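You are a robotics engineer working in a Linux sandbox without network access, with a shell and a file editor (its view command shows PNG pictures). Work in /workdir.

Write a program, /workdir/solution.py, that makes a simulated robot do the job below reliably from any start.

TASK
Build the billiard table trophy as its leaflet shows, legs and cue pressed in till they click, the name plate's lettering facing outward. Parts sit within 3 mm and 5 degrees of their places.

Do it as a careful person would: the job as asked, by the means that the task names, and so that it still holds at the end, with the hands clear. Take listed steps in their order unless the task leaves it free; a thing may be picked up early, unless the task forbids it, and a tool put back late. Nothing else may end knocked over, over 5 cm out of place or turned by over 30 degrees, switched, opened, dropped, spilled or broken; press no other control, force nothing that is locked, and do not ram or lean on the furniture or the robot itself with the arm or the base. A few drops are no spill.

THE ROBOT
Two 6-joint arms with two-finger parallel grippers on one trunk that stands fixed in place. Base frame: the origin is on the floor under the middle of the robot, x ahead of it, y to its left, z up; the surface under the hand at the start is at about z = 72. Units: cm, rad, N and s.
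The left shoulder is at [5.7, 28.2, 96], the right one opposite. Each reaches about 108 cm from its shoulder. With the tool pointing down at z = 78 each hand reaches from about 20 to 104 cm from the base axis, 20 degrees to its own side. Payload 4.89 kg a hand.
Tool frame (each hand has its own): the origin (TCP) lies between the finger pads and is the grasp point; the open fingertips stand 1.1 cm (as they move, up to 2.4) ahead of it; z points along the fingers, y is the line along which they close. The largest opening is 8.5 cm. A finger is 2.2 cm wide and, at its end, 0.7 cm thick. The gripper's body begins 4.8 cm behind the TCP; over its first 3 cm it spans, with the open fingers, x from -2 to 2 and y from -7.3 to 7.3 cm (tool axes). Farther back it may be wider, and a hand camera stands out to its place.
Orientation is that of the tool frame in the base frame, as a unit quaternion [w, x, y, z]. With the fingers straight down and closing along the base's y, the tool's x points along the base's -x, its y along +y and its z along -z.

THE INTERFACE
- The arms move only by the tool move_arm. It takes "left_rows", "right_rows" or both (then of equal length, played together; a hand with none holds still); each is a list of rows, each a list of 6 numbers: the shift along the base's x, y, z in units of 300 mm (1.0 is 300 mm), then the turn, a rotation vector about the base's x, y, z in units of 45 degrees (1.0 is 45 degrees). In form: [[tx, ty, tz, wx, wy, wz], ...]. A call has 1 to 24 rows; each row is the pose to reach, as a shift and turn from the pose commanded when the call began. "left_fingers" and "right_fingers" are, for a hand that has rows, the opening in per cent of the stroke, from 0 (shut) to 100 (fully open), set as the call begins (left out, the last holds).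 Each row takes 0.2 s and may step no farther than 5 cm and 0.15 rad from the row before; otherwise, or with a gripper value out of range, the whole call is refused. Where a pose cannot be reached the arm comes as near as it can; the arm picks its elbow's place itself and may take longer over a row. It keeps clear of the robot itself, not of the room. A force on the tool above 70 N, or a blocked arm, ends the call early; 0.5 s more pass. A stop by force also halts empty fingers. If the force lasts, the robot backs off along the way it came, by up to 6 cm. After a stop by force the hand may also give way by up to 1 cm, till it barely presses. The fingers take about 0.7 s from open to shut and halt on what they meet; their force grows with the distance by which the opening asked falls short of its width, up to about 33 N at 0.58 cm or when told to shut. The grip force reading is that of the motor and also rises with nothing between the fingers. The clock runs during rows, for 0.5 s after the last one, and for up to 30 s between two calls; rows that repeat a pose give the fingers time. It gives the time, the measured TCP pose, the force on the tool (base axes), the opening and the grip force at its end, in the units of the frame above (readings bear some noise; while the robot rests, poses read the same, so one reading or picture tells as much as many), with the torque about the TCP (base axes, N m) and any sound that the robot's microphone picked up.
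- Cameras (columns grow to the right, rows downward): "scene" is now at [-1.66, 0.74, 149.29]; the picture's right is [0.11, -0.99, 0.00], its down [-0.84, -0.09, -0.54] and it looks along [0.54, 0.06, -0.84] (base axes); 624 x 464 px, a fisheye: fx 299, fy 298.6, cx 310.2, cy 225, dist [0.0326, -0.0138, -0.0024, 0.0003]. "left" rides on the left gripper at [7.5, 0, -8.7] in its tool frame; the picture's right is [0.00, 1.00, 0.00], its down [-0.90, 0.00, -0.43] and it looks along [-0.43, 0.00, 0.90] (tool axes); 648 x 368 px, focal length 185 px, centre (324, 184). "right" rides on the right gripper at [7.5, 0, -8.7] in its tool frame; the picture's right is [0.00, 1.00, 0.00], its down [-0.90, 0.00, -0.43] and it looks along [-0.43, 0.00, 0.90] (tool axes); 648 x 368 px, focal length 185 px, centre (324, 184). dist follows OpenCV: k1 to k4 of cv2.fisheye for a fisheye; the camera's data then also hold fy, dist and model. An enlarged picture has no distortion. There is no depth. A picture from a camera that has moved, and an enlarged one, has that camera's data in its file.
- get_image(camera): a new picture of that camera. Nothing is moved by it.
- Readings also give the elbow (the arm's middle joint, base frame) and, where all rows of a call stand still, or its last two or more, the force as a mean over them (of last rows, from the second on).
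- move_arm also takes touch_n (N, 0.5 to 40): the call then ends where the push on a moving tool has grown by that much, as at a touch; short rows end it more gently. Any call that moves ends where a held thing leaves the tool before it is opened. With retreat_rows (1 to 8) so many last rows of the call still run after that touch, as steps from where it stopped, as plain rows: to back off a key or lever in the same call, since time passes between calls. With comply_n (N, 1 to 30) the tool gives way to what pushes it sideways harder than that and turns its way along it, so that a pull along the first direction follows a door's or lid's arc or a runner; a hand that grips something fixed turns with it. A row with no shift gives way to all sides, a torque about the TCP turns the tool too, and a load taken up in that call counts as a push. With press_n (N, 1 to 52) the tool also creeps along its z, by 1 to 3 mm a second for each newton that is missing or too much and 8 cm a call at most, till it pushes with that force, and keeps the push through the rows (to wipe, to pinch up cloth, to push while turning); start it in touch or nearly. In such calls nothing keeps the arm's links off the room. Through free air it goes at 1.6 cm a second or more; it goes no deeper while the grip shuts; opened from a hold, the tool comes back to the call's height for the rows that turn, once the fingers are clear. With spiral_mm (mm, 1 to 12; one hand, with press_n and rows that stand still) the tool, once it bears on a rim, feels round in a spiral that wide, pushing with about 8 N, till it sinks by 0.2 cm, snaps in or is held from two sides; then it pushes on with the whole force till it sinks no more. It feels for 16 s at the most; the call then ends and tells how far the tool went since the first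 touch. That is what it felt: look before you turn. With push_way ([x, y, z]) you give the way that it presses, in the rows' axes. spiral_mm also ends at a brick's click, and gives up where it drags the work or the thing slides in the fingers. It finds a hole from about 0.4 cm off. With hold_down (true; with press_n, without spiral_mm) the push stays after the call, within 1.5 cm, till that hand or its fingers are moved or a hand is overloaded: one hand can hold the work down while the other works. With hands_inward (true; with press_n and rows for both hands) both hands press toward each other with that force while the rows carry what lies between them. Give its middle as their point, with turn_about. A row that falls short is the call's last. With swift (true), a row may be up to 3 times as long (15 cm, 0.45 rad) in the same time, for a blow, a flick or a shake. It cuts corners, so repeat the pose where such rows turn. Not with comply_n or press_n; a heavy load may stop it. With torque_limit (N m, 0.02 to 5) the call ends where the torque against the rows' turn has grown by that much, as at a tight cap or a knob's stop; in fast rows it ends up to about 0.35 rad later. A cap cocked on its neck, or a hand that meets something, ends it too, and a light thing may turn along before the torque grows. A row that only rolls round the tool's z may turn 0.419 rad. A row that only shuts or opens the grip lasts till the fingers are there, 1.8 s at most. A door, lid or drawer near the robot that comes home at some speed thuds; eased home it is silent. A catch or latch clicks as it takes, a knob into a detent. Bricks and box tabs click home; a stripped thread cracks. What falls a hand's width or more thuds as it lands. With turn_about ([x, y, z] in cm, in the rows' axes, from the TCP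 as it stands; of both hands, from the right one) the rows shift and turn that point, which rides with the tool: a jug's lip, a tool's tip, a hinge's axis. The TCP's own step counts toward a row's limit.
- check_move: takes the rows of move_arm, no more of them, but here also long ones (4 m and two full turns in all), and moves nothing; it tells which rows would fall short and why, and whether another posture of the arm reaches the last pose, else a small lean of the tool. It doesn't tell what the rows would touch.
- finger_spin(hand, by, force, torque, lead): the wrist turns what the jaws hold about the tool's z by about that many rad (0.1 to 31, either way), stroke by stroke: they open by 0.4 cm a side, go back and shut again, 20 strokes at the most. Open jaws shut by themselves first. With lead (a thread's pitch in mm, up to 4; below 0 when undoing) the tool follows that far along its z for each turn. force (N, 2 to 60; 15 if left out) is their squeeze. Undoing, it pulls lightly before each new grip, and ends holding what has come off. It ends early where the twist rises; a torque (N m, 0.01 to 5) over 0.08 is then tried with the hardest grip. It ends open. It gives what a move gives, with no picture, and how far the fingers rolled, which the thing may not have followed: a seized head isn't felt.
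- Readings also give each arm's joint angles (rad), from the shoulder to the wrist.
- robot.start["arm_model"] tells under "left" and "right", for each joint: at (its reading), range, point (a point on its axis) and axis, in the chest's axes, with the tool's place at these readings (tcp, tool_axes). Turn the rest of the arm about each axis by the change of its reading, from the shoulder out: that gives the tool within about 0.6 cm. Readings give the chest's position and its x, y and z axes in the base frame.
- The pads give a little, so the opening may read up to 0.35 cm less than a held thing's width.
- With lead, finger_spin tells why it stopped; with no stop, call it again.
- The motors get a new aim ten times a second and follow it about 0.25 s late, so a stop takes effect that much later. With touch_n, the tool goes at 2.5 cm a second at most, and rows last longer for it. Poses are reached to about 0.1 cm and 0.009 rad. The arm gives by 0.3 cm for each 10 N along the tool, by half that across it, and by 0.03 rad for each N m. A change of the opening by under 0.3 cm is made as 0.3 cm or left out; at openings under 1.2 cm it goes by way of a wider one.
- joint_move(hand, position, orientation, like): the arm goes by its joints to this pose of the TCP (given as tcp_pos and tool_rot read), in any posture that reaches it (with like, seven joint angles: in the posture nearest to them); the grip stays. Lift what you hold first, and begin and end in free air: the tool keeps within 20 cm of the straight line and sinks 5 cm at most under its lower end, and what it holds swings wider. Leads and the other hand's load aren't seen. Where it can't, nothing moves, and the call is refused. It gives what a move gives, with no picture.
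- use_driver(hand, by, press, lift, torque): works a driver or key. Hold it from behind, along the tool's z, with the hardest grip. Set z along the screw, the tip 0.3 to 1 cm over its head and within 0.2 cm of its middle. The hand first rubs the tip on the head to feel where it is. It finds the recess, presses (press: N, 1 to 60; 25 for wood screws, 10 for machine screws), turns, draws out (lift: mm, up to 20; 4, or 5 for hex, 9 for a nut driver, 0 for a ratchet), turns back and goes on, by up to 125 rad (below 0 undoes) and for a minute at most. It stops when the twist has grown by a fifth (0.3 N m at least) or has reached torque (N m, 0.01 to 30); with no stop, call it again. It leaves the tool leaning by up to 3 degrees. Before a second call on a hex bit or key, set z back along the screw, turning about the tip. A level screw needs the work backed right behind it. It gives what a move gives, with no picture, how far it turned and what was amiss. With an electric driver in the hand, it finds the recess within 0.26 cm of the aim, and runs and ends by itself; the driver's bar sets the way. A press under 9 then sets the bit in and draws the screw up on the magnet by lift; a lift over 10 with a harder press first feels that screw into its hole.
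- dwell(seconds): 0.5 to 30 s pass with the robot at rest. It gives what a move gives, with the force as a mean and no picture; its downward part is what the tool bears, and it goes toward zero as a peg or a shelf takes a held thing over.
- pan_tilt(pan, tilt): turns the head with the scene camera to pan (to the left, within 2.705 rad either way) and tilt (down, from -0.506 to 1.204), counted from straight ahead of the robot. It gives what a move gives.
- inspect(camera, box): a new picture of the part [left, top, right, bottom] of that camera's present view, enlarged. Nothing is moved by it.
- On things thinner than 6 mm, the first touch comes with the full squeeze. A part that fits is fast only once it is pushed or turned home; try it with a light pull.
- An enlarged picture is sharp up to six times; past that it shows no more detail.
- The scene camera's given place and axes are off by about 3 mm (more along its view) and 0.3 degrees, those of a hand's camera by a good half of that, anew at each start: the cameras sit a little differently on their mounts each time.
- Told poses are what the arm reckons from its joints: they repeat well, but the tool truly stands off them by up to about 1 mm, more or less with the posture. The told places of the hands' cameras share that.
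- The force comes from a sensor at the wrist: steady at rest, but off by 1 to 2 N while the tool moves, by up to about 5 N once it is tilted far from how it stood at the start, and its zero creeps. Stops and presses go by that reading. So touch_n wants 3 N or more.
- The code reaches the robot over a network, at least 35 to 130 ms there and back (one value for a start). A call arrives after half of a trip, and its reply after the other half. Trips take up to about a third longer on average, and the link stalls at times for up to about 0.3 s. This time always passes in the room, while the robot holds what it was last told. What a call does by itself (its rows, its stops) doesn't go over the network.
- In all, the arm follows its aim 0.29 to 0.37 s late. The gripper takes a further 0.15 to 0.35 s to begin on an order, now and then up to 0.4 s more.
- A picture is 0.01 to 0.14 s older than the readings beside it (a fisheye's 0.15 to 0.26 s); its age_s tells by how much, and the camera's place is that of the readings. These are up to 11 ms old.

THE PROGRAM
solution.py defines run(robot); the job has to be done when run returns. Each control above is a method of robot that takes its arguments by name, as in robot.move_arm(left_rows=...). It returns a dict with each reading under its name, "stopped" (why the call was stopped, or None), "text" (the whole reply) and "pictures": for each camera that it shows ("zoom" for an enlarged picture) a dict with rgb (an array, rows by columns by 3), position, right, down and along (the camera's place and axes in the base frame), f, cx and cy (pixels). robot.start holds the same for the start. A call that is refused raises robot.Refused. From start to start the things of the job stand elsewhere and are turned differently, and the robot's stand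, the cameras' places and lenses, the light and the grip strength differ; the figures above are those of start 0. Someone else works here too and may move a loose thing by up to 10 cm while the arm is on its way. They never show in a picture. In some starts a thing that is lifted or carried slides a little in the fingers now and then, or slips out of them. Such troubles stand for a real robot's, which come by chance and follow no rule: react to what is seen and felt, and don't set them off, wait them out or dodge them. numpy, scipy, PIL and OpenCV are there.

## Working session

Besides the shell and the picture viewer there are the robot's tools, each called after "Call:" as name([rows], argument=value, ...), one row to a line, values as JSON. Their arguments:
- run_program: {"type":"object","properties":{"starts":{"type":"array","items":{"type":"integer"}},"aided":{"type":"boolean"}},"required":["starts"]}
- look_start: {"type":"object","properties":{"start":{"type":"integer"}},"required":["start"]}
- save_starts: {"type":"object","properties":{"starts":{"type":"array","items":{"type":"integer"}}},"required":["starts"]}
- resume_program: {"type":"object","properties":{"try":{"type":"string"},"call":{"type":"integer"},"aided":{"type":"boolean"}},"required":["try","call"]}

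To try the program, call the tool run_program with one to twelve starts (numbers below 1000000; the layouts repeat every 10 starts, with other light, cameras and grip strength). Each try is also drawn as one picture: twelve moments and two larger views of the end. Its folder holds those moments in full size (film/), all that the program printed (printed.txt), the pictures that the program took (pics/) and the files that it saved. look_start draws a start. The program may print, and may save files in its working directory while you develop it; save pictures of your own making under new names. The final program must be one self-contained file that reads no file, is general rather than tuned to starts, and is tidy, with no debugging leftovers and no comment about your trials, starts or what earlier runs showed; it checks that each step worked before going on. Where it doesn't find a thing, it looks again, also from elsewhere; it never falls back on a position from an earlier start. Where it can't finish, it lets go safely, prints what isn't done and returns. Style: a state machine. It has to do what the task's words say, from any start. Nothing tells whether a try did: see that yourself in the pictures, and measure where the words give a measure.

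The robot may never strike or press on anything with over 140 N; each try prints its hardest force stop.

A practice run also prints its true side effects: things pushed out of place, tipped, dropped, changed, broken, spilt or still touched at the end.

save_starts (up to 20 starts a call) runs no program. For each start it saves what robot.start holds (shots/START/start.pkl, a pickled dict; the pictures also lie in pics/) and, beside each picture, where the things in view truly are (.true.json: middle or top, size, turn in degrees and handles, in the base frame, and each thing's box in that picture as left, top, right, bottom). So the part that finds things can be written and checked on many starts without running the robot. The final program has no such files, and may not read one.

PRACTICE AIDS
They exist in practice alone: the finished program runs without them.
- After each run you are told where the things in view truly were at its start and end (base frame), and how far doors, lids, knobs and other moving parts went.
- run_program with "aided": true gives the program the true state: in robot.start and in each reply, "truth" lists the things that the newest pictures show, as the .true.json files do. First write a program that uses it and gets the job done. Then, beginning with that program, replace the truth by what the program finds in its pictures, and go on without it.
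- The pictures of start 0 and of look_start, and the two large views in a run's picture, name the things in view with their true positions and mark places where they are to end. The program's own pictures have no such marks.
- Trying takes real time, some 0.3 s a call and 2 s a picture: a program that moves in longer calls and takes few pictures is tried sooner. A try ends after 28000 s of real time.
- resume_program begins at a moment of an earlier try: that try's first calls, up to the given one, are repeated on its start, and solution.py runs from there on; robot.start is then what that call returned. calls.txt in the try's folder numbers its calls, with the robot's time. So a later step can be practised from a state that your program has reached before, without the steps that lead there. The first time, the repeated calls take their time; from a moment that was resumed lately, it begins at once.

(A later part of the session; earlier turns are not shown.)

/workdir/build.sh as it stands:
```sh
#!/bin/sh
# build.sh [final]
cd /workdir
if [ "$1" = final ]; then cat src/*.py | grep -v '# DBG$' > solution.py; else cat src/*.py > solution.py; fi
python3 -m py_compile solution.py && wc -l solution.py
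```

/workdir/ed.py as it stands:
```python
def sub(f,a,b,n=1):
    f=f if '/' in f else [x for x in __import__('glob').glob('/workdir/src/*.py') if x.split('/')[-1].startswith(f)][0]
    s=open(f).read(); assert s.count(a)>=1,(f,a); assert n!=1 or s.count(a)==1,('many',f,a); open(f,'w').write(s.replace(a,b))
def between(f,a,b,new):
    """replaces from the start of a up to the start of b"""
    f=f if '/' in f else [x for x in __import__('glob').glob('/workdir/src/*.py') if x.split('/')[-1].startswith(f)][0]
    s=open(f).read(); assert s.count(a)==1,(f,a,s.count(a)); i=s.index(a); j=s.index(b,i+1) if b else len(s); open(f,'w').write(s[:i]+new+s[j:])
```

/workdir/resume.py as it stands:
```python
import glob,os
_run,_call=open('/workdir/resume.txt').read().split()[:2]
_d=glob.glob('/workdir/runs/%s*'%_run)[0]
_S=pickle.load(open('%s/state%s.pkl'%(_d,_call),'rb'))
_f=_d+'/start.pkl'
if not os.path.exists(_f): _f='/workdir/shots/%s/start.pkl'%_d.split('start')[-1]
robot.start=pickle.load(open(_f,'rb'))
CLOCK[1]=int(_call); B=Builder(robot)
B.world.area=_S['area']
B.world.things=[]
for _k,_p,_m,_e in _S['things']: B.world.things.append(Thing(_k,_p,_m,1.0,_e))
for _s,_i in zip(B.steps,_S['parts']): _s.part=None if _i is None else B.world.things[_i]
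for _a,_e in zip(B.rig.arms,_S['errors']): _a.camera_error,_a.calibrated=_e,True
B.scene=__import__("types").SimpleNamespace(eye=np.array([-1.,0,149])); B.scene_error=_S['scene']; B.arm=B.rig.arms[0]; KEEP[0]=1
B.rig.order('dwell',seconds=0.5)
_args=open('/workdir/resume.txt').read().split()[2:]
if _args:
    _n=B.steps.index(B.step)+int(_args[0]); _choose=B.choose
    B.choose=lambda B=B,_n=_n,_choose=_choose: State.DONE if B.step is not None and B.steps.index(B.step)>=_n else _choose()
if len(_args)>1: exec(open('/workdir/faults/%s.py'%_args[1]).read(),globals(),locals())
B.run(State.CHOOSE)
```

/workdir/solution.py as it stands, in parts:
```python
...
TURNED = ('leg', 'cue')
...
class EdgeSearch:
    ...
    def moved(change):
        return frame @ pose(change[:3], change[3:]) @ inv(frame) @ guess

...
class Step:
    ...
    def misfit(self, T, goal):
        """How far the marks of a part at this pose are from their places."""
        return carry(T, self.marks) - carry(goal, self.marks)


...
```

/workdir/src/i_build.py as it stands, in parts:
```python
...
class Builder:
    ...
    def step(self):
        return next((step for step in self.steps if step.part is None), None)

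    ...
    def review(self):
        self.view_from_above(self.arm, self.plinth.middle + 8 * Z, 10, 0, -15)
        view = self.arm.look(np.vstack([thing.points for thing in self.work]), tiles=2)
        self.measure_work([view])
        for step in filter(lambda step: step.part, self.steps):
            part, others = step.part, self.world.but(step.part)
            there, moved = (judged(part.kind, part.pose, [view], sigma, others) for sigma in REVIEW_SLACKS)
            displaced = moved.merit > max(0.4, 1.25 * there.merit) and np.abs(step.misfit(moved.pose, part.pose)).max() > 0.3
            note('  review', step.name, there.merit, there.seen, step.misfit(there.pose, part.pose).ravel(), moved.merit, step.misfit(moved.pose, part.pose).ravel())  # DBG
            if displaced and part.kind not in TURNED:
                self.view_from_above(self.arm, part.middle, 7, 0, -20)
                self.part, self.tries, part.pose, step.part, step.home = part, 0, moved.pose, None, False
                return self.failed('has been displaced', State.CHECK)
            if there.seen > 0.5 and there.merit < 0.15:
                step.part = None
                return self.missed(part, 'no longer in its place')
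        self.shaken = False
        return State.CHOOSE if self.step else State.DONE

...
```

```bash
cd /workdir; python3 - <<'E'
from ed import *
sub('i',"""            displaced = moved.merit > max(0.4, 1.25 * there.merit) and np.abs(step.misfit(moved.pose, part.pose)).max() > 0.3
""","""            off = np.abs(step.misfit(moved.pose, part.pose)).max()
""")
sub('i',"""            if displaced and part.kind not in TURNED:
""","""            if part.kind not in (*TURNED, 'plate') and moved.merit > max(0.45, 1.3 * there.merit) and off > 0.3:
""")
E
./build.sh; cp solution.py v/sol_042.py; sed -n 380,712p src/i_build.py
```

```text
2623 solution.py
        self.spots += self.world.sweep(self.scene.eye)
        if not self.world.named('plinth'):
            return self.failed('the plinth is not to be seen', State.SURVEY)
        return State.CHOOSE if all(arm.calibrated for arm in self.rig.arms) else State.CALIBRATE

    def calibrate(self):
        before = self.plinth.middle
        for arm in self.rig.arms:
            views, fits = [], []
            for height, spin, tilt in ((13, -110, 0), (11, 0, 0), (9, 0, -25), (13, 110, 0)):
                self.view_from_above(arm, self.plinth.middle, height, spin, tilt)
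                view = arm.look(self.plinth.points)
                fit = fit_shape(SHAPES['plinth'], self.plinth.pose, [view], [0.6, 0.6, 0.3, 0.006, 0.006, 0.02],
                                solids_of(self.world.but(self.plinth)))
                if fit.quality > 0.4:
                    views.append(view)
                    fits.append(fit)
            if len(fits) < 3 or max(gap_between(fit.pose, fits[-1].pose)[0] for fit in fits) > 1.2:
                self.world.things.remove(self.plinth)
                return self.failed('the plinth has moved', State.SURVEY)
            arm.camera_error, self.plinth.pose = camera_error(views, fits)
            arm.calibrated = self.plinth.exact = True
            note('  camera', arm.name, arm.camera_error, self.plinth.pose, np.array([f.quality for f in fits]))  # DBG
        shift = pose((self.plinth.middle - before) * [1, 1, 0])
        self.scene_error = inv(self.scene.told) @ shift @ self.scene.camera
        for thing in self.world.but(self.plinth):
            thing.pose = shift @ thing.pose
        return State.CHOOSE

    def choose(self):
        if self.step is None:
            return State.REVIEW
        if self.step.failures > MOST_FAILURES:
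            return State.DONE
        if self.plinth.doubted:
            return State.SURVEY
        for thing in self.loose():
            if thing.doubted:
                self.part = thing
                return State.STUDY
        parts = [thing for thing in self.loose() if self.on_plinth(thing)] or self.loose(self.step.kind)
        if not parts:
            return State.SEARCH if self.spots else self.failed('not found', State.SURVEY)
        if self.shaken and self.undoable:
            return State.REVIEW
        ready = [part for part in parts if part.kind == self.step.kind and not part.toppled]
        pick = self.cheapest(ready, [self.goal])
        self.pick, self.aside = pick or self.cheapest([part for part in parts if part not in ready], None) or self.clearing(parts), pick is None
        if self.pick is None and not all(part.hemmed for part in parts):
            for part in parts:
                part.hemmed = True
            return State.CHOOSE
        if self.pick is None and self.undoable and parts[0].exact and self.on_plinth(parts[0]):
            self.pick = self.cheapest([self.undoable.part], None)
            if self.pick:
                self.undoable.part = None
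        if self.pick is None:
            self.spots, self.world.things = [part.middle for part in parts], self.world.but(*parts)
            return self.failed('no free grip', State.SEARCH)
        self.arm, self.part, self.place = self.pick.arm, self.pick.thing, None
        note('  pick', self.arm.name, self.part.kind, self.pick.tool, 'cost', self.pick.cost)  # DBG
        return self.failed(f'the {self.part.kind} has to be moved first', State.APPROACH) if self.aside else State.APPROACH

    def search(self):
        step, spot = self.step, self.spots.pop(0) * [1, 1, 0] + BENCH_Z * Z
        area = spot[:2] + [[-13], [13]]
        self.arm, tool = self.vantage(spot, area)
        self.vantages.append((self.arm, tool))
        note('  vantage', spot, self.arm.name, tool)  # DBG
        self.travel(self.arm, tool, STROKE)
        view = self.arm.look(bench_grid(area, 13).reshape(-1, 3), tiles=3)
        KEEP[0] = 0  # DBG
        seated = judged(step.kind, self.goal, [view], [0.3, 0.3, 0.5, 0.05, 0.05, 0.03], self.world.things)
        if step.kind != 'plate' and seated.merit > 0.45 and not overlaps(seated, self.world.but(*self.work)):
            KEEP[0] = 1  # DBG
            self.world.things.append(seated)
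            self.part, self.tries = seated, 0
            return State.CHECK
        wanted = {step.kind for step in self.steps if step.part is None}
        alike = next(group for group in STOCK if step.kind in group)
        self.world.forget_moved(view, self.loose(*wanted, *alike))
        self.world.discover(view, area, wanted, self.fallen)
        KEEP[0] = 1  # DBG
        return State.CHOOSE

    def study(self):
        part, views = self.part, []
        self.arm, tools = self.two_sides(part)
        for tool in tools:
            self.travel(self.arm, tool, STROKE)
            views.append(self.arm.look(part.points, 4))
        found = studied(part, views, self.world.but(part))
        note('  study', part.kind, found.pose, found.merit, 'moved', found.middle - part.middle, gap_between(found.pose, part.pose)[1])  # DBG
        if found.merit < LEAST_MERIT[part.kind] - 0.05 or self.world.clashes(found, part):
            self.world.things.remove(part)
            self.world.refuted.append(part)
            self.spots.insert(0, part.middle)
            return State.SEARCH
        part.pose, part.exact, part.doubted = found.pose, True, False
        self.world.discover(views[-1], part.middle[:2] + [[-7], [7]], SMALL_STRAYS)
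        return State.CHOOSE

    def approach(self):
        pick, arm, part = self.pick, self.arm, self.part
        if pick.stroke is None:
            self.travel(arm, self.lookout(arm, pick.backed(6), pick.opening), pick.opening)
        if pick.stroke is not None or arm.in_sight(arm.pose, part.points[::8], self.world.obstacles(part)).mean() < 0.4:
            self.view_from_above(arm, part.middle, 10)
        views = [arm.look(part.points, 1.5), arm.look(part.points, 8)]
        if not self.measure_loose(part, views[:1]):
            self.world.refuted.append(part)
            return self.missed(part, 'not where it was')
        if part.kind == 'plate':
            part.pose = read_plate(views[0], part.pose, self.world.obstacles(part))
        for other in self.world.but(part, *self.work):
            if other.solids.distances(part.points).min() < (3 if other.exact else 6) and other.shape.size < 16:
                self.measure_loose(other, views, tilted=False)
        self.aside = self.aside or part.toppled
        self.pick = self.cheapest([part], None if self.aside else [self.goal], [arm])
        if self.pick is None and pick.stroke is not None:
            self.pick = self.nudging(part, [arm])
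        if self.pick is None:
            return self.failed('no free grip from here', State.CHOOSE)
        note('  pick', self.pick.tool, 'cost', self.pick.cost, 'open', self.pick.opening, self.pick.stroke)  # DBG
        return State.GRASP if self.pick.stroke is None else State.NUDGE

    def nudge(self):
        pick, arm, part = self.pick, self.arm, self.part
        self.travel(arm, pick.backed(5), 0)
        arm.settle(pick.backed(5))
        if pick.drags:
            if arm.feel(pick.backed(-0.5)) and gap_between(arm.pose, pick.tool)[0] < 0.5:
                arm.play(arm.between(arm.pose, shifted(arm.pose, pick.stroke), 0.3), press_n=6.0, push_way=[0, 0, -1])
        elif not arm.feel(pick.tool):
            arm.feel(shifted(pick.tool, pick.stroke), 10, 0.3)
        gone = (arm.pose[:3, 3] - pick.tool[:3, 3]) * [1, 1, 0]
        note('  nudged', gone, arm.pose[2, 3] - pick.tool[2, 3], arm.reading('ft_force'))  # DBG
        clear = raised(arm.pose, 0.6) if pick.drags else shifted(arm.pose, -0.4 * gone / max(np.linalg.norm(gone), 0.4))
        arm.move(clear, shifted(clear, (pick.backed(5) - pick.tool)[:3, 3]), step=0.6)
        self.world.things.remove(part)
        self.spots = [part.middle + gone, part.middle]
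        return State.SEARCH

    def grasp(self):
        trouble = self.take(self.pick)
        if trouble:
            return self.failed(trouble, State.STUDY)
        self.spots, self.vantages, self.tries, self.step.home = [], [], 0, False
        self.shaken |= self.on_plinth(self.part)
        note('  way out', way_out(self.pick, self.world.obstacles(self.part)))  # DBG
        self.arm.move(shifted(self.arm.pose, way_out(self.pick, self.world.obstacles(self.part))), step=0.5)
        return State.TURN_OVER if self.part.toppled else State.SET_ASIDE if self.aside else State.CARRY

    def turn_over(self):
        giver, part, given = self.arm, self.part, self.pick
        self.measure_held()
        wanted = part.kind == self.step.kind
        goals = [self.goal] * wanted + self.spare_places(part) * (part.kind != 'plate' or not wanted)
        plan = best_handover(giver, part, given.held, goals, self.world.obstacles(part))
        if plan is None:
            return self.failed('cannot be passed on as it is held', State.SET_ASIDE)
        held_out, pick = plan
        note('  handover', held_out, pick.tool, pick.cost)  # DBG
        self.travel(giver, held_out)
        self.measure_held()
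        pick.tool, given.tool = part.pose @ inv(pick.held), giver.pose
        if part.kind == 'plate':
            self.travel(pick.arm, pick.backed(4.5), pick.opening)
            read = read_plate(pick.arm.look(part.points, 1.5), part.pose, self.world.obstacles(part))
            if read[:3, 2] @ part.pose[:3, 2] < 0:
                given.held = inv(giver.pose) @ read
                return self.failed('its lettering is the other way up', State.TURN_OVER)
        trouble = self.take(pick)
        if trouble:
            return self.failed(trouble, State.SET_ASIDE)
        giver.loaded = False
        giver.grip(released(giver.width))
        giver.move(given.backed(5), step=0.6)
        self.follow(giver, giver.parked)
        self.aside = not wanted or abs(pick.held[1, 2]) > 0.7
        return State.SET_ASIDE if self.aside else State.CARRY

    def carry(self):
        pick, arm, part = self.pick, self.arm, self.part
        for _ in range(4):
            part.pose = arm.pose @ pick.held
            if hidden_share(part.points[::8], carry(arm.pose, CAMERA), self.world.obstacles(part)) > 0.4:
                arm.move(within_reach(arm, raised(arm.pose, 2)), step=0.7)
        view = self.measure_held()
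        if view is None:
            return self.failed('not to be made out in the hand', State.SET_ASIDE)
        if part.kind == 'plate':
            before, pick.held = pick.held, inv(arm.pose) @ read_plate(view, part.pose, self.world.obstacles(part))
            if before[:3, 2] @ pick.held[:3, 2] < 0:
                return self.failed('its lettering is the other way up', State.TURN_OVER)
        self.place = best_place(arm, part.kind, pick.held, arm.width, [self.goal], self.world.obstacles(part))
        if self.place is None:
            return self.failed('cannot be put in as it is held', State.SET_ASIDE)
        note('  place', self.place.tool(pick.held), 'drop', self.place.drop, 'cost', self.place.cost)  # DBG
        self.travel(arm, self.place.tool(pick.held, self.step.entry + 2.5))
        return State.ALIGN

    def align(self):
        arm, height = self.arm, self.step.entry + 0.5
        for _ in range(3):
            before = self.aim(height)
            if not self.gauge():
                return self.failed('not to be made out over the work', State.SET_ASIDE)
            if change_between(self.place.held, self.pick.held) > 1.2:
                return self.failed('it has slid in the fingers', State.CARRY)
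            target = self.aim(height)
            arm.move(raised(target, max(0, arm.pose[2, 3] - target[2, 3])), step=0.5)
            if not arm.feel(target, step=0.4):
                arm.settle(target)
            note('  aligned', self.step.misfit(arm.pose @ self.pick.held, self.place.goal).ravel())  # DBG
            if change_between(before, target) < 0.4:
                break
        return State.INSERT

    def insert(self):
        arm, step = self.arm, self.step
        wanted = 0.45 if step.kind in TURNED else 0.15
        for force in (4.0, 9.0):
            arm.feel(self.aim(self.place.drop or -0.25), force)
            note('  insert', force, 'left', self.height_left(), step.misfit(arm.pose @ self.pick.held, self.place.goal).ravel(), arm.reading('ft_force'))  # DBG
            if self.height_left() < wanted:
                break
        self.gauge(swung=False)
        note('  gauged', step.misfit(arm.pose @ self.pick.held, self.place.goal).ravel())  # DBG
        if self.height_left() < wanted + 0.1:
            if step.kind == 'cue':
                step.home = arm.push(52)
            return State.RELEASE
        arm.move(raised(arm.pose, max(0.8, step.entry + 0.8 - self.height_left())), step=0.3)
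        self.tries += 1
        return State.ALIGN if self.tries < len(TRIES) else self.failed('does not go in', State.SET_ASIDE)

    def release(self):
        self.part.pose, self.tries = self.place.goal, 0
        self.let_go()
        return State.CHECK

    def press(self):
        arm, step, part = self.arm, self.step, self.part
        if part.kind == 'leg':
            width, point = 1.2, LEG_SHOULDER * Z
        elif part.kind == 'cue':
            width, point = 2.0, (part.shape.high[2] - 4.8 - tip_ahead(2.0)) * Z
        else:
            mark = step.marks[step.misfit(part.pose, self.goal)[:, 2].argmax()]
            width, point = 0.0, (0.7 * mark[0], 0.7 * mark[1], BEAM_TOP if part.kind == 'beam' else part.shape.high[2])
        spot, obstacles = carry(part.pose, point) + tip_ahead(width) * Z, self.world.obstacles(part)
        tools = [oriented(spot, yaw) for yaw in np.arange(12) * deg(30)]
        tool = max(tools, key=lambda T: obstacles.clearance(hand_balls(arm, T, width)) - 0.2 * abs(arm.posture(T).spin))
        above = raised(tool, part.points[:, 2].max() + tip_ahead(width) + 1.5 - tool[2, 3])
        self.travel(arm, above, width)
        arm.settle(above)
        if arm.feel(raised(tool, -0.8)) and abs(arm.pose[2, 3] - tool[2, 3]) < 0.6:
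            snapped = arm.push(52 if part.kind in TURNED else 14)
            felt = arm.pose[2, 3] - tip_ahead(width) - carry(self.goal, point)[2]
            step.home = snapped if part.kind in TURNED else felt < 0.2
            note('  pressed', snapped, 'felt', felt)  # DBG
        arm.move(above, step=1.0)
        self.tries += 1
        return State.CHECK

    def check(self):
        step, part, arm = self.step, self.part, self.arm
        arm.move(self.lookout(arm, raised(arm.pose, 1.5), STROKE), width=STROKE)
        for slack in (1, 2.5):
            views = [arm.look(part.points, 1.5), arm.look(np.vstack([part.points, self.plinth.points]), 0.5)]
            self.plinth.doubted = not self.measure_work(views) and self.plinth.doubted
            sigma = slack * np.array([0.2, 0.2, 0.04 if part.kind in BALLS else 0.25, 0.03, 0.03, 0.02])
            fits = [judged(part.kind, guess, views[:1], sigma, self.world.but(part)) for guess in [self.goal] + [part.pose] * part.exact]
            found = max(fits, key=lambda fit: fit.merit)
            note('  placed', inv(self.goal) @ found.pose, 'merit', found.merit, step.misfit(found.pose, self.goal).ravel())  # DBG
            if found.merit > 0.35 or slack > 1:
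                break
            self.view_from_above(arm, found.middle, 7, 0, -20)
        if found.merit < 0.3:
            return self.missed(part, 'not in its place')
        part.pose, part.exact = found.pose, True
        if part.kind == 'plate':
            part.pose = read_plate(views[0], part.pose, self.world.obstacles(part))
        misfit = step.misfit(part.pose, self.goal)
        beside, high = np.linalg.norm(misfit[:, :2], axis=1).max(), misfit[:, 2].max()
        if step.home if part.kind in TURNED else beside < 0.3 and high < (0.35 if step.home else 0.2):
            part.pose, step.part = self.goal, part
            return State.CHOOSE
        if beside < 0.4 and high < step.entry + 0.3 and self.tries < 3 and part.kind not in BALLS:
            return State.PRESS
        lifted = [part]
        for later in self.steps[self.steps.index(step):]:
            if later.part and any(covered(thing, [later.part]) for thing in lifted):
                lifted.append(later.part)
                later.part = None
        self.shaken = True
        return self.failed('sits badly', State.CHOOSE)

    def set_aside(self):
        arm, part, held = self.arm, self.part, self.pick.held
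        goals = self.spare_places(part)
        place = best_place(arm, part.kind, held, arm.width, goals, self.world.obstacles(part))
        if place:
            tool = place.tool(held)
        else:
            tool = oriented(goals[0][:3, 3], yaw_and_tilt(arm.pose)[0])
            tool = raised(tool, BENCH_Z - Thing(part.kind, tool @ held).points[:, 2].min())
        self.travel(arm, raised(tool, 3))
        arm.feel(raised(tool, -1.0), step=0.3)
        part.pose = arm.pose @ held
        self.let_go()
        self.world.things.remove(part)
        self.spots, self.shaken = [part.middle], True
        return State.SEARCH

    def recover(self):
        arm, self.shaken = self.rig.mover, True
        self.rig.order('dwell', seconds=1.0)
        dropped, arm.loaded = arm.loaded and not arm.holding, arm.loaded and arm.holding
        arm.feel(within_reach(arm, raised(arm.pose, 2.5)), 15, 0.5)
        if dropped:
            self.part.pose = arm.pose @ self.pick.held
            state = self.missed(self.part, 'slipped out of the fingers')
            self.spots += [arm.last_hold[:3, 3]] * int(gap_between(arm.last_hold, arm.pose)[0] > 12)
            return state
        if self.arm is not None and self.arm.loaded:
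            return State.SET_ASIDE if self.aside else State.CARRY
        return State.SURVEY

    def review(self):
        self.view_from_above(self.arm, self.plinth.middle + 8 * Z, 10, 0, -15)
        view = self.arm.look(np.vstack([thing.points for thing in self.work]), tiles=2)
```

Call:
run_program(starts=[68,69,70,71,72,73,74,75,76,77])

```text
start 68: the program ran to its end; ended at 1884 s after 1107 calls; force stops 0; side effects: none; picture: runs/042_start68/film.png
truly, at the start (base frame, cm): marble trophy plinth middle [68.2, 4.7, 73.3], turned -90.0 degrees; pinned trophy beam middle [54.4, -19.6, 73.9], turned -180.0 degrees; end slate middle [86.1, 15.8, 72.4], turned -88.0 degrees; short cushion rail middle [96.4, -22.1, 72.7], turned -86.0 degrees; long cushion rail middle [66.4, -18.5, 72.7], turned -87.0 degrees; pinned trophy beam middle [53.4, -7.5, 73.9], turned 84.0 degrees; end slate middle [85.1, -8.5, 72.4], turned -86.0 degrees; short cushion rail middle [83.8, -26.5, 72.7], turned 64.0 degrees; long cushion rail middle [73.0, -18.3, 72.7], turned -84.0 degrees; middle slate middle [84.8, 4.7, 72.4], turned -84.0 degrees; white trophy ball middle [53.4, 38.8, 73.1], turned -92.0 degrees; red trophy ball middle [83.9, 2.6, 74.0], turned 122.0 degrees; yellow trophy ball middle [79.1, 43.9, 73.1], turned -160.0 degrees; brass name plate middle [79.8, 27.5, 74.3], turned -90.0 degrees; turned trophy leg middle [50.0, 9.8, 73.1], turned -49.0 degrees; turned trophy leg middle [50.9, 17.1, 73.1], turned 16.0 degrees
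truly, at the end (base frame, cm): marble trophy plinth middle [68.2, 4.7, 73.3], turned -90.0 degrees; pinned trophy beam middle [65.2, 4.7, 80.5], turned -90.0 degrees; end slate middle [69.7, -1.3, 80.6], turned -90.0 degrees; short cushion rail middle [69.7, -3.3, 81.8], turned -90.0 degrees; long cushion rail middle [73.9, 4.6, 81.8], turned -90.0 degrees; pinned trophy beam middle [74.0, 4.6, 80.5], turned 90.0 degrees; end slate middle [69.6, 10.6, 80.6], turned 90.0 degrees; short cushion rail middle [69.7, 12.7, 81.8], turned 90.0 degrees; long cushion rail middle [65.5, 4.7, 81.8], turned 90.0 degrees; middle slate middle [69.7, 4.6, 80.6], turned -90.0 degrees; white trophy ball middle [71.0, 9.6, 81.9], turned -127.0 degrees; red trophy ball middle [69.7, 4.6, 81.9], turned -55.0 degrees; yellow trophy ball middle [68.3, -0.3, 81.9], turned -147.0 degrees; brass name plate middle [61.8, 4.7, 75.1], turned -90.0 degrees; turned trophy leg middle [74.0, -1.9, 76.5], turned 139.0 degrees; turned trophy leg middle [74.0, 11.3, 76.5], turned 164.0 degrees
middle slate: the red ball has to be moved first
cue: it moved in the fingers
cue: slipped out of the fingers
cue: not found
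cue: not found
cue: it moved in the fingers
cue: slipped out of the fingers
name plate: it moved in the fingers
name plate: slipped out of the fingers
name plate: the plate has to be moved first
name plate: cannot be passed on as it is held
name plate: the plate has to be moved first
name plate: it moved in the fingers
name plate: slipped out of the fingers
name plate: the plate has to be moved first
The trophy is built.

start 69: the program ran to its end; ended at 973 s after 617 calls; force stops 0; side effects: none; picture: runs/042_start69/film.png
truly, at the start (base frame, cm): marble trophy plinth middle [78.7, 5.4, 73.3], turned -92.0 degrees; pinned trophy beam middle [63.0, -17.0, 73.9], turned -148.0 degrees; end slate middle [95.0, 13.9, 72.4], turned -90.0 degrees; short cushion rail middle [94.9, -7.7, 72.7], turned 165.0 degrees; long cushion rail middle [78.5, -21.4, 72.7], turned -92.0 degrees; pinned trophy beam middle [74.3, -20.0, 73.9], turned -90.0 degrees; end slate middle [58.4, 3.1, 72.4], turned -134.0 degrees; short cushion rail middle [97.6, -22.1, 72.7], turned -158.0 degrees; long cushion rail middle [86.4, -21.1, 72.7], turned -95.0 degrees; middle slate middle [94.8, 2.8, 72.4], turned -87.0 degrees; white trophy ball middle [62.3, 29.3, 73.1], turned 155.0 degrees; red trophy ball middle [98.3, 22.5, 73.1], turned 7.0 degrees; yellow trophy ball middle [61.9, 19.4, 73.1], turned 58.0 degrees; brass name plate middle [89.3, 27.0, 74.3], turned -90.0 degrees; turned trophy leg middle [71.6, 31.4, 75.7], turned -90.0 degrees; turned trophy leg middle [63.4, -2.5, 73.1], turned -48.0 degrees
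truly, at the end (base frame, cm): marble trophy plinth middle [78.7, 5.4, 73.3], turned -92.0 degrees; pinned trophy beam middle [84.5, 5.2, 80.5], turned 88.0 degrees; end slate middle [80.0, -0.6, 80.6], turned -92.0 degrees; short cushion rail middle [80.4, 13.4, 81.8], turned 88.0 degrees; long cushion rail middle [84.4, 5.3, 81.8], turned -92.0 degrees; pinned trophy beam middle [75.8, 5.5, 80.5], turned 89.0 degrees; end slate middle [80.3, 11.4, 80.6], turned 88.0 degrees; short cushion rail middle [80.0, -2.6, 81.8], turned -92.0 degrees; long cushion rail middle [76.0, 5.5, 81.8], turned 89.0 degrees; middle slate middle [80.2, 5.4, 80.6], turned -92.0 degrees; white trophy ball middle [81.7, 10.3, 81.9], turned -121.0 degrees; red trophy ball middle [80.2, 5.4, 81.9], turned 8.0 degrees; yellow trophy ball middle [78.7, 0.5, 81.9], turned 145.0 degrees; brass name plate middle [72.4, 5.5, 75.1], turned -92.0 degrees; turned trophy leg middle [84.7, 11.8, 76.5], turned 177.0 degrees; turned trophy leg middle [75.5, -1.1, 76.5], turned 93.0 degrees
The trophy is built.

start 70: the program ran to its end; ended at 1047 s after 617 calls; force stops 0; side effects: none; picture: runs/042_start70/film.png
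truly, at the start (base frame, cm): marble trophy plinth middle [69.5, 10.7, 73.3], turned -89.0 degrees; pinned trophy beam middle [50.9, -12.8, 73.9], turned 172.0 degrees; end slate middle [85.8, 18.6, 72.4], turned -85.0 degrees; short cushion rail middle [89.7, -15.3, 72.7], turned -171.0 degrees; long cushion rail middle [83.2, -15.6, 72.7], turned -84.0 degrees; pinned trophy beam middle [51.3, -0.5, 73.9], turned 47.0 degrees; end slate middle [85.1, -0.7, 72.4], turned -91.0 degrees; short cushion rail middle [65.1, -10.2, 72.7], turned -162.0 degrees; long cushion rail middle [75.2, -16.2, 72.7], turned -108.0 degrees; middle slate middle [85.0, 9.7, 72.4], turned -90.0 degrees; white trophy ball middle [56.3, 18.4, 73.1], turned 32.0 degrees; red trophy ball middle [87.3, 47.1, 73.1], turned -170.0 degrees; yellow trophy ball middle [75.9, 29.5, 74.9], turned -114.0 degrees; brass name plate middle [79.8, 32.5, 74.3], turned -90.0 degrees; turned trophy leg middle [64.4, 42.7, 73.1], turned 62.0 degrees; turned trophy leg middle [49.3, 32.4, 73.1], turned 145.0 degrees
truly, at the end (base frame, cm): marble trophy plinth middle [69.5, 10.7, 73.3], turned -89.0 degrees; pinned trophy beam middle [66.5, 10.7, 80.5], turned -89.0 degrees; end slate middle [70.8, 16.8, 80.6], turned 91.0 degrees; short cushion rail middle [71.0, 2.7, 81.8], turned -89.0 degrees; long cushion rail middle [66.7, 10.6, 81.8], turned 91.0 degrees; pinned trophy beam middle [75.3, 10.8, 80.5], turned 91.0 degrees; end slate middle [70.9, 4.7, 80.6], turned -89.0 degrees; short cushion rail middle [70.8, 18.8, 81.8], turned 91.0 degrees; long cushion rail middle [75.1, 10.8, 81.8], turned -89.0 degrees; middle slate middle [70.8, 10.7, 80.6], turned -90.0 degrees; white trophy ball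 middle [72.2, 15.8, 81.9], turned 120.0 degrees; red trophy ball middle [70.8, 10.7, 81.9], turned 57.0 degrees; yellow trophy ball middle [69.5, 5.7, 81.9], turned -19.0 degrees; brass name plate middle [63.0, 10.5, 75.1], turned -89.0 degrees; turned trophy leg middle [66.6, 4.0, 76.5], turned 170.0 degrees; turned trophy leg middle [75.2, 17.4, 76.5], turned 175.0 degrees
The trophy is built.

start 71: the program ran to its end; ended at 1199 s after 744 calls; force stops 0; side effects: none; picture: runs/042_start71/film.png
truly, at the start (base frame, cm): marble trophy plinth middle [67.2, 4.8, 73.3], turned -93.0 degrees; pinned trophy beam middle [47.7, -2.8, 73.9], turned 87.0 degrees; end slate middle [83.9, 14.9, 72.4], turned -101.0 degrees; short cushion rail middle [89.2, -22.3, 72.7], turned 173.0 degrees; long cushion rail middle [70.7, -19.4, 72.7], turned -99.0 degrees; pinned trophy beam middle [60.8, -21.0, 73.9], turned 114.0 degrees; end slate middle [86.0, -7.8, 72.4], turned -81.0 degrees; short cushion rail middle [82.1, -21.8, 72.7], turned -171.0 degrees; long cushion rail middle [75.9, -19.5, 72.7], turned -90.0 degrees; middle slate middle [85.6, 2.6, 72.4], turned -86.0 degrees; white trophy ball middle [79.1, 3.6, 73.1], turned 110.0 degrees; red trophy ball middle [60.0, 20.3, 73.1], turned 163.0 degrees; yellow trophy ball middle [77.5, 35.0, 74.9], turned 6.0 degrees; brass name plate middle [79.8, 27.5, 74.3], turned -90.0 degrees; turned trophy leg middle [89.7, 21.7, 73.1], turned -90.0 degrees; turned trophy leg middle [91.7, 32.1, 73.1], turned -71.0 degrees
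truly, at the end (base frame, cm): marble trophy plinth middle [67.2, 4.8, 73.3], turned -93.0 degrees; pinned trophy beam middle [64.3, 5.0, 80.5], turned 87.0 degrees; end slate middle [68.3, -1.2, 80.6], turned -93.0 degrees; short cushion rail middle [69.1, 12.8, 81.8], turned 88.0 degrees; long cushion rail middle [64.4, 5.0, 81.8], turned 87.0 degrees; pinned trophy beam middle [73.1, 4.6, 80.5], turned 87.0 degrees; end slate middle [68.9, 10.8, 80.6], turned 88.0 degrees; short cushion rail middle [68.3, -3.2, 81.8], turned -93.0 degrees; long cushion rail middle [72.8, 4.6, 81.8], turned -93.0 degrees; middle slate middle [68.7, 4.8, 80.6], turned 88.0 degrees; white trophy ball middle [70.3, 9.7, 81.9], turned -99.0 degrees; red trophy ball middle [68.7, 4.8, 81.9], turned 82.0 degrees; yellow trophy ball middle [67.0, -0.1, 81.9], turned 78.0 degrees; brass name plate middle [60.8, 5.1, 75.1], turned -93.0 degrees; turned trophy leg middle [64.5, 11.6, 76.5], turned 169.0 degrees; turned trophy leg middle [63.9, -1.6, 76.5], turned 169.0 degrees
front left leg: the leg has to be moved first
front right leg: the leg has to be moved first
name plate: it moved in the fingers
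name plate: slipped out of the fingers
The trophy is built.

start 72: the program ran to its end; ended at 1007 s after 635 calls; force stops 0; side effects: none; picture: runs/042_start72/film.png
truly, at the start (base frame, cm): marble trophy plinth middle [63.2, -0.3, 73.3], turned -90.0 degrees; pinned trophy beam middle [42.4, -0.3, 73.9], turned -103.0 degrees; end slate middle [79.3, 8.7, 72.4], turned -100.0 degrees; short cushion rail middle [76.8, -26.4, 72.7], turned 10.0 degrees; long cushion rail middle [63.8, -26.2, 72.7], turned -91.0 degrees; pinned trophy beam middle [50.2, -25.2, 73.9], turned -80.0 degrees; end slate middle [80.1, -12.1, 72.4], turned -91.0 degrees; short cushion rail middle [86.9, -27.9, 72.7], turned 164.0 degrees; long cushion rail middle [70.1, -25.6, 72.7], turned -99.0 degrees; middle slate middle [79.8, -2.5, 72.4], turned -88.0 degrees; white trophy ball middle [77.4, 27.7, 74.9], turned 39.0 degrees; red trophy ball middle [83.6, -5.0, 74.0], turned 117.0 degrees; yellow trophy ball middle [50.5, 37.0, 73.1], turned 115.0 degrees; brass name plate middle [77.6, 20.8, 74.3], turned -90.0 degrees; turned trophy leg middle [73.9, 8.1, 74.0], turned -96.0 degrees; turned trophy leg middle [36.9, 14.7, 73.1], turned 136.0 degrees
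truly, at the end (base frame, cm): marble trophy plinth middle [63.2, -0.3, 73.3], turned -90.0 degrees; pinned trophy beam middle [60.3, -0.3, 80.5], turned 90.0 degrees; end slate middle [64.6, -6.3, 80.6], turned -90.0 degrees; short cushion rail middle [64.6, 7.7, 81.8], turned 90.0 degrees; long cushion rail middle [60.4, -0.3, 81.8], turned 90.0 degrees; pinned trophy beam middle [69.0, -0.3, 80.5], turned -90.0 degrees; end slate middle [64.6, 5.7, 80.6], turned 90.0 degrees; short cushion rail middle [64.7, -8.3, 81.8], turned -90.0 degrees; long cushion rail middle [68.9, -0.3, 81.8], turned -90.0 degrees; middle slate middle [64.6, -0.3, 80.6], turned -90.0 degrees; white trophy ball middle [66.1, 4.7, 81.9], turned -12.0 degrees; red trophy ball middle [64.6, -0.3, 81.9], turned -62.0 degrees; yellow trophy ball middle [63.2, -5.3, 81.9], turned 139.0 degrees; brass name plate middle [56.8, -0.3, 75.1], turned -90.0 degrees; turned trophy leg middle [60.2, -6.9, 76.5], turned 144.0 degrees; turned trophy leg middle [60.2, 6.3, 76.5], turned 173.0 degrees
middle slate: the red ball has to be moved first
The trophy is built.

start 73: the program ran to its end; ended at 1018 s after 638 calls; force stops 0; side effects: none; picture: runs/042_start73/film.png
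truly, at the start (base frame, cm): marble trophy plinth middle [68.2, 4.7, 73.3], turned -90.0 degrees; pinned trophy beam middle [64.1, -19.3, 73.9], turned -75.0 degrees; end slate middle [85.3, 12.5, 72.4], turned -91.0 degrees; short cushion rail middle [84.2, -16.9, 72.7], turned 69.0 degrees; long cushion rail middle [71.4, -19.7, 72.7], turned -93.0 degrees; pinned trophy beam middle [45.4, -8.2, 73.9], turned 62.0 degrees; end slate middle [83.6, -5.5, 72.4], turned 177.0 degrees; short cushion rail middle [85.3, -26.6, 72.7], turned -154.0 degrees; long cushion rail middle [75.9, -19.5, 72.7], turned -90.0 degrees; middle slate middle [85.0, 4.7, 72.4], turned -90.0 degrees; white trophy ball middle [90.4, 13.7, 74.0], turned 67.0 degrees; red trophy ball middle [86.0, 11.5, 74.0], turned -140.0 degrees; yellow trophy ball middle [79.5, 37.1, 73.1], turned 178.0 degrees; brass name plate middle [80.1, 25.0, 74.3], turned -90.0 degrees; turned trophy leg middle [54.8, 21.2, 73.1], turned -180.0 degrees; turned trophy leg middle [56.3, 6.0, 73.1], turned -53.0 degrees
truly, at the end (base frame, cm): marble trophy plinth middle [68.2, 4.7, 73.3], turned -90.0 degrees; pinned trophy beam middle [74.0, 4.7, 80.5], turned -90.0 degrees; end slate middle [69.5, -1.3, 80.6], turned -90.0 degrees; short cushion rail middle [69.6, -3.3, 81.8], turned -90.0 degrees; long cushion rail middle [73.8, 4.7, 81.8], turned -90.0 degrees; pinned trophy beam middle [65.2, 4.7, 80.5], turned -90.0 degrees; end slate middle [69.6, 10.7, 80.6], turned 90.0 degrees; short cushion rail middle [69.6, 12.7, 81.8], turned 90.0 degrees; long cushion rail middle [65.4, 4.7, 81.8], turned 90.0 degrees; middle slate middle [69.6, 4.7, 80.6], turned -90.0 degrees; white trophy ball middle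 [71.0, 9.7, 81.9], turned -159.0 degrees; red trophy ball middle [69.6, 4.7, 81.9], turned 42.0 degrees; yellow trophy ball middle [68.1, -0.3, 81.9], turned 80.0 degrees; brass name plate middle [61.9, 4.6, 75.1], turned -90.0 degrees; turned trophy leg middle [74.0, 11.3, 76.5], turned 174.0 degrees; turned trophy leg middle [65.2, 11.3, 76.5], turned 178.0 degrees
right slate: the red ball has to be moved first
right slate: the white ball has to be moved first
The trophy is built.

start 74: the program ran to its end; ended at 930 s after 597 calls; force stops 0; side effects: none; picture: runs/042_start74/film.png
truly, at the start (base frame, cm): marble trophy plinth middle [74.2, -0.3, 73.3], turned -89.0 degrees; pinned trophy beam middle [65.5, -24.5, 73.9], turned -90.0 degrees; end slate middle [90.0, 8.9, 72.4], turned -90.0 degrees; short cushion rail middle [88.4, -28.7, 72.7], turned 6.0 degrees; long cushion rail middle [48.6, -14.0, 72.7], turned -162.0 degrees; pinned trophy beam middle [71.8, -25.7, 73.9], turned 80.0 degrees; end slate middle [90.1, -12.7, 72.4], turned -86.0 degrees; short cushion rail middle [54.7, -26.9, 72.7], turned -11.0 degrees; long cushion rail middle [81.0, -26.0, 72.7], turned -96.0 degrees; middle slate middle [90.2, -2.8, 72.4], turned -88.0 degrees; white trophy ball middle [62.6, 17.9, 73.1], turned -125.0 degrees; red trophy ball middle [93.1, 17.9, 73.1], turned 135.0 degrees; yellow trophy ball middle [90.8, 3.2, 73.1], turned 98.0 degrees; brass name plate middle [84.8, 22.5, 74.3], turned -90.0 degrees; turned trophy leg middle [53.4, 4.0, 73.1], turned 176.0 degrees; turned trophy leg middle [52.2, 13.2, 73.1], turned -174.0 degrees
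truly, at the end (base frame, cm): marble trophy plinth middle [74.2, -0.3, 73.3], turned -89.0 degrees; pinned trophy beam middle [80.1, -0.2, 80.5], turned 91.0 degrees; end slate middle [75.8, -6.3, 80.6], turned -88.0 degrees; short cushion rail middle [75.8, -8.3, 81.8], turned -88.0 degrees; long cushion rail middle [71.5, -0.4, 81.8], turned 91.0 degrees; pinned trophy beam middle [71.3, -0.4, 80.5], turned 91.0 degrees; end slate middle [75.5, 5.7, 80.6], turned 92.0 degrees; short cushion rail middle [75.5, 7.7, 81.8], turned 91.0 degrees; long cushion rail middle [79.9, -0.2, 81.8], turned -89.0 degrees; middle slate middle [75.7, -0.3, 80.6], turned 91.0 degrees; white trophy ball middle [77.0, 4.7, 81.9], turned -124.0 degrees; red trophy ball middle [75.7, -0.3, 81.9], turned 92.0 degrees; yellow trophy ball middle [74.4, -5.3, 81.9], turned 148.0 degrees; brass name plate middle [67.8, -0.4, 75.1], turned -89.0 degrees; turned trophy leg middle [71.1, 6.2, 76.5], turned 174.0 degrees; turned trophy leg middle [80.2, -6.8, 76.5], turned 143.0 degrees
The trophy is built.

start 75: the program ran to its end; ended at 1185 s after 739 calls; force stops 0; side effects: none; picture: runs/042_start75/film.png
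truly, at the start (base frame, cm): marble trophy plinth middle [79.1, 10.9, 73.3], turned -86.0 degrees; pinned trophy beam middle [66.1, -12.0, 73.9], turned 11.0 degrees; end slate middle [95.8, 18.8, 72.4], turned -85.0 degrees; short cushion rail middle [69.2, -20.1, 72.7], turned -91.0 degrees; long cushion rail middle [80.4, -16.9, 72.7], turned -91.0 degrees; pinned trophy beam middle [53.9, -2.2, 73.9], turned 28.0 degrees; end slate middle [95.0, 0.5, 72.4], turned -90.0 degrees; short cushion rail middle [95.9, -10.0, 72.7], turned 66.0 degrees; long cushion rail middle [86.7, -15.2, 72.7], turned -91.0 degrees; middle slate middle [95.4, 8.2, 72.4], turned -88.0 degrees; white trophy ball middle [103.4, 37.0, 73.1], turned -10.0 degrees; red trophy ball middle [60.1, 20.0, 73.1], turned -30.0 degrees; yellow trophy ball middle [83.1, 26.9, 74.9], turned -17.0 degrees; brass name plate middle [91.4, 32.8, 74.3], turned -85.0 degrees; turned trophy leg middle [73.3, 35.6, 75.7], turned -85.0 degrees; turned trophy leg middle [62.0, 12.3, 73.1], turned 94.0 degrees
truly, at the end (base frame, cm): marble trophy plinth middle [79.1, 10.9, 73.3], turned -86.0 degrees; pinned trophy beam middle [76.1, 10.7, 80.5], turned -86.0 degrees; end slate middle [80.1, 17.1, 80.6], turned 94.0 degrees; short cushion rail middle [80.0, 19.1, 81.8], turned 94.0 degrees; long cushion rail middle [84.7, 11.4, 81.8], turned -86.0 degrees; pinned trophy beam middle [84.9, 11.3, 80.5], turned 94.0 degrees; end slate middle [80.9, 5.0, 80.6], turned -86.0 degrees; short cushion rail middle [81.1, 3.0, 81.8], turned -86.0 degrees; long cushion rail middle [76.4, 10.7, 81.8], turned 94.0 degrees; middle slate middle [80.5, 11.0, 80.6], turned 94.0 degrees; white trophy ball middle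 [81.6, 16.1, 81.9], turned -59.0 degrees; red trophy ball middle [80.5, 11.0, 81.9], turned 66.0 degrees; yellow trophy ball middle [79.5, 5.9, 81.9], turned 71.0 degrees; brass name plate middle [72.7, 10.5, 75.1], turned -86.0 degrees; turned trophy leg middle [75.7, 17.3, 76.5], turned -117.0 degrees; turned trophy leg middle [85.3, 4.7, 76.5], turned 176.0 degrees
rear right leg: it moved in the fingers
rear right leg: slipped out of the fingers
white ball: no free grip from here
white ball: no grip
name plate: it moved in the fingers
name plate: slipped out of the fingers
name plate: it moved in the fingers
name plate: slipped out of the fingers
The trophy is built.

start 76: the program ran to its end; ended at 1541 s after 871 calls; force stops 0; side effects: none; picture: runs/042_start76/film.png
truly, at the start (base frame, cm): marble trophy plinth middle [68.2, -0.3, 73.3], turned -90.0 degrees; pinned trophy beam middle [47.8, -18.8, 73.9], turned -26.0 degrees; end slate middle [83.9, 7.8, 72.4], turned -94.0 degrees; short cushion rail middle [80.6, -23.1, 72.7], turned -3.0 degrees; long cushion rail middle [71.6, -25.0, 72.7], turned -91.0 degrees; pinned trophy beam middle [65.1, -26.2, 73.9], turned -93.0 degrees; end slate middle [84.5, -10.2, 72.4], turned 75.0 degrees; short cushion rail middle [91.3, -31.3, 72.7], turned 126.0 degrees; long cushion rail middle [75.6, -25.5, 72.7], turned -90.0 degrees; middle slate middle [85.3, -0.7, 72.4], turned -91.0 degrees; white trophy ball middle [81.7, -8.7, 74.0], turned -37.0 degrees; red trophy ball middle [51.3, 12.6, 73.1], turned 83.0 degrees; yellow trophy ball middle [75.4, 25.8, 74.9], turned -118.0 degrees; brass name plate middle [79.8, 22.5, 74.3], turned -90.0 degrees; turned trophy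 leg middle [96.1, 25.9, 73.1], turned -16.0 degrees; turned trophy leg middle [57.2, 18.8, 73.1], turned 138.0 degrees
truly, at the end (base frame, cm): marble trophy plinth middle [68.2, -0.3, 73.3], turned -90.0 degrees; pinned trophy beam middle [65.2, -0.3, 80.5], turned -90.0 degrees; end slate middle [69.6, 5.7, 80.6], turned 90.0 degrees; short cushion rail middle [69.6, 7.7, 81.8], turned 90.0 degrees; long cushion rail middle [65.4, -0.2, 81.8], turned 90.0 degrees; pinned trophy beam middle [74.0, -0.3, 80.5], turned 90.0 degrees; end slate middle [69.5, -6.2, 80.6], turned -90.0 degrees; short cushion rail middle [69.6, -8.3, 81.8], turned -90.0 degrees; long cushion rail middle [73.8, -0.2, 81.8], turned -90.0 degrees; middle slate middle [69.6, -0.2, 80.6], turned 90.0 degrees; white trophy ball middle [71.0, 4.8, 81.9], turned 105.0 degrees; red trophy ball middle [69.6, -0.2, 81.9], turned 126.0 degrees; yellow trophy ball middle [68.1, -5.2, 81.9], turned -22.0 degrees; brass name plate middle [61.9, -0.4, 75.1], turned -90.0 degrees; turned trophy leg middle [65.2, 6.3, 76.5], turned 178.0 degrees; turned trophy leg middle [74.0, -6.9, 76.5], turned 157.0 degrees
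front right leg: the leg has to be moved first
right slate: the white ball has to be moved first
right rail: not found
right rail: it moved in the fingers
right rail: slipped out of the fingers
The trophy is built.

start 77: the program ran to its end; ended at 1265 s after 773 calls; force stops 0; side effects: counter leaflet was pushed out of place; picture: runs/042_start77/film.png
truly, at the start (base frame, cm): marble trophy plinth middle [68.2, -5.3, 73.3], turned -90.0 degrees; pinned trophy beam middle [59.9, -27.9, 73.9], turned -92.0 degrees; end slate middle [85.8, 3.7, 72.4], turned -91.0 degrees; short cushion rail middle [80.1, -28.8, 72.7], turned -2.0 degrees; long cushion rail middle [41.3, -10.4, 72.7], turned -50.0 degrees; pinned trophy beam middle [64.8, -29.4, 73.9], turned -81.0 degrees; end slate middle [84.4, -15.8, 72.4], turned 155.0 degrees; short cushion rail middle [94.0, -32.1, 72.7], turned 87.0 degrees; long cushion rail middle [73.4, -30.0, 72.7], turned 72.0 degrees; middle slate middle [84.1, -4.9, 72.4], turned -87.0 degrees; white trophy ball middle [78.5, -9.0, 73.1], turned 92.0 degrees; red trophy ball middle [88.6, 29.0, 73.1], turned -129.0 degrees; yellow trophy ball middle [51.8, 3.3, 73.1], turned 90.0 degrees; brass name plate middle [79.8, 17.5, 74.3], turned -90.0 degrees; turned trophy leg middle [91.8, 22.1, 73.1], turned 89.0 degrees; turned trophy leg middle [66.3, 8.9, 73.1], turned -111.0 degrees
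truly, at the end (base frame, cm): marble trophy plinth middle [68.2, -5.3, 73.3], turned -90.0 degrees; pinned trophy beam middle [74.0, -5.3, 80.5], turned -90.0 degrees; end slate middle [69.5, -11.3, 80.6], turned -90.0 degrees; short cushion rail middle [69.6, 2.7, 81.8], turned 90.0 degrees; long cushion rail middle [65.4, -5.4, 81.8], turned 90.0 degrees; pinned trophy beam middle [65.2, -5.3, 80.5], turned 90.0 degrees; end slate middle [69.6, 0.7, 80.6], turned 90.0 degrees; short cushion rail middle [69.6, -13.4, 81.8], turned -90.0 degrees; long cushion rail middle [73.8, -5.4, 81.8], turned -90.0 degrees; middle slate middle [69.5, -5.3, 80.6], turned -90.0 degrees; white trophy ball middle [71.0, -0.3, 81.9], turned -80.0 degrees; red trophy ball middle [69.5, -5.3, 81.9], turned 175.0 degrees; yellow trophy ball middle [68.1, -10.3, 81.9], turned 179.0 degrees; brass name plate middle [61.9, -5.3, 75.1], turned -90.0 degrees; turned trophy leg middle [65.2, 1.3, 76.5], turned 136.0 degrees; turned trophy leg middle [65.2, -11.9, 76.5], turned 121.0 degrees
rear right leg: no free grip from here
rear right leg: the leg has to be moved first
front left leg: the leg has to be moved first
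front right leg: the leg has to be moved first
white ball: no free grip
white ball: not found
The trophy is built.
```

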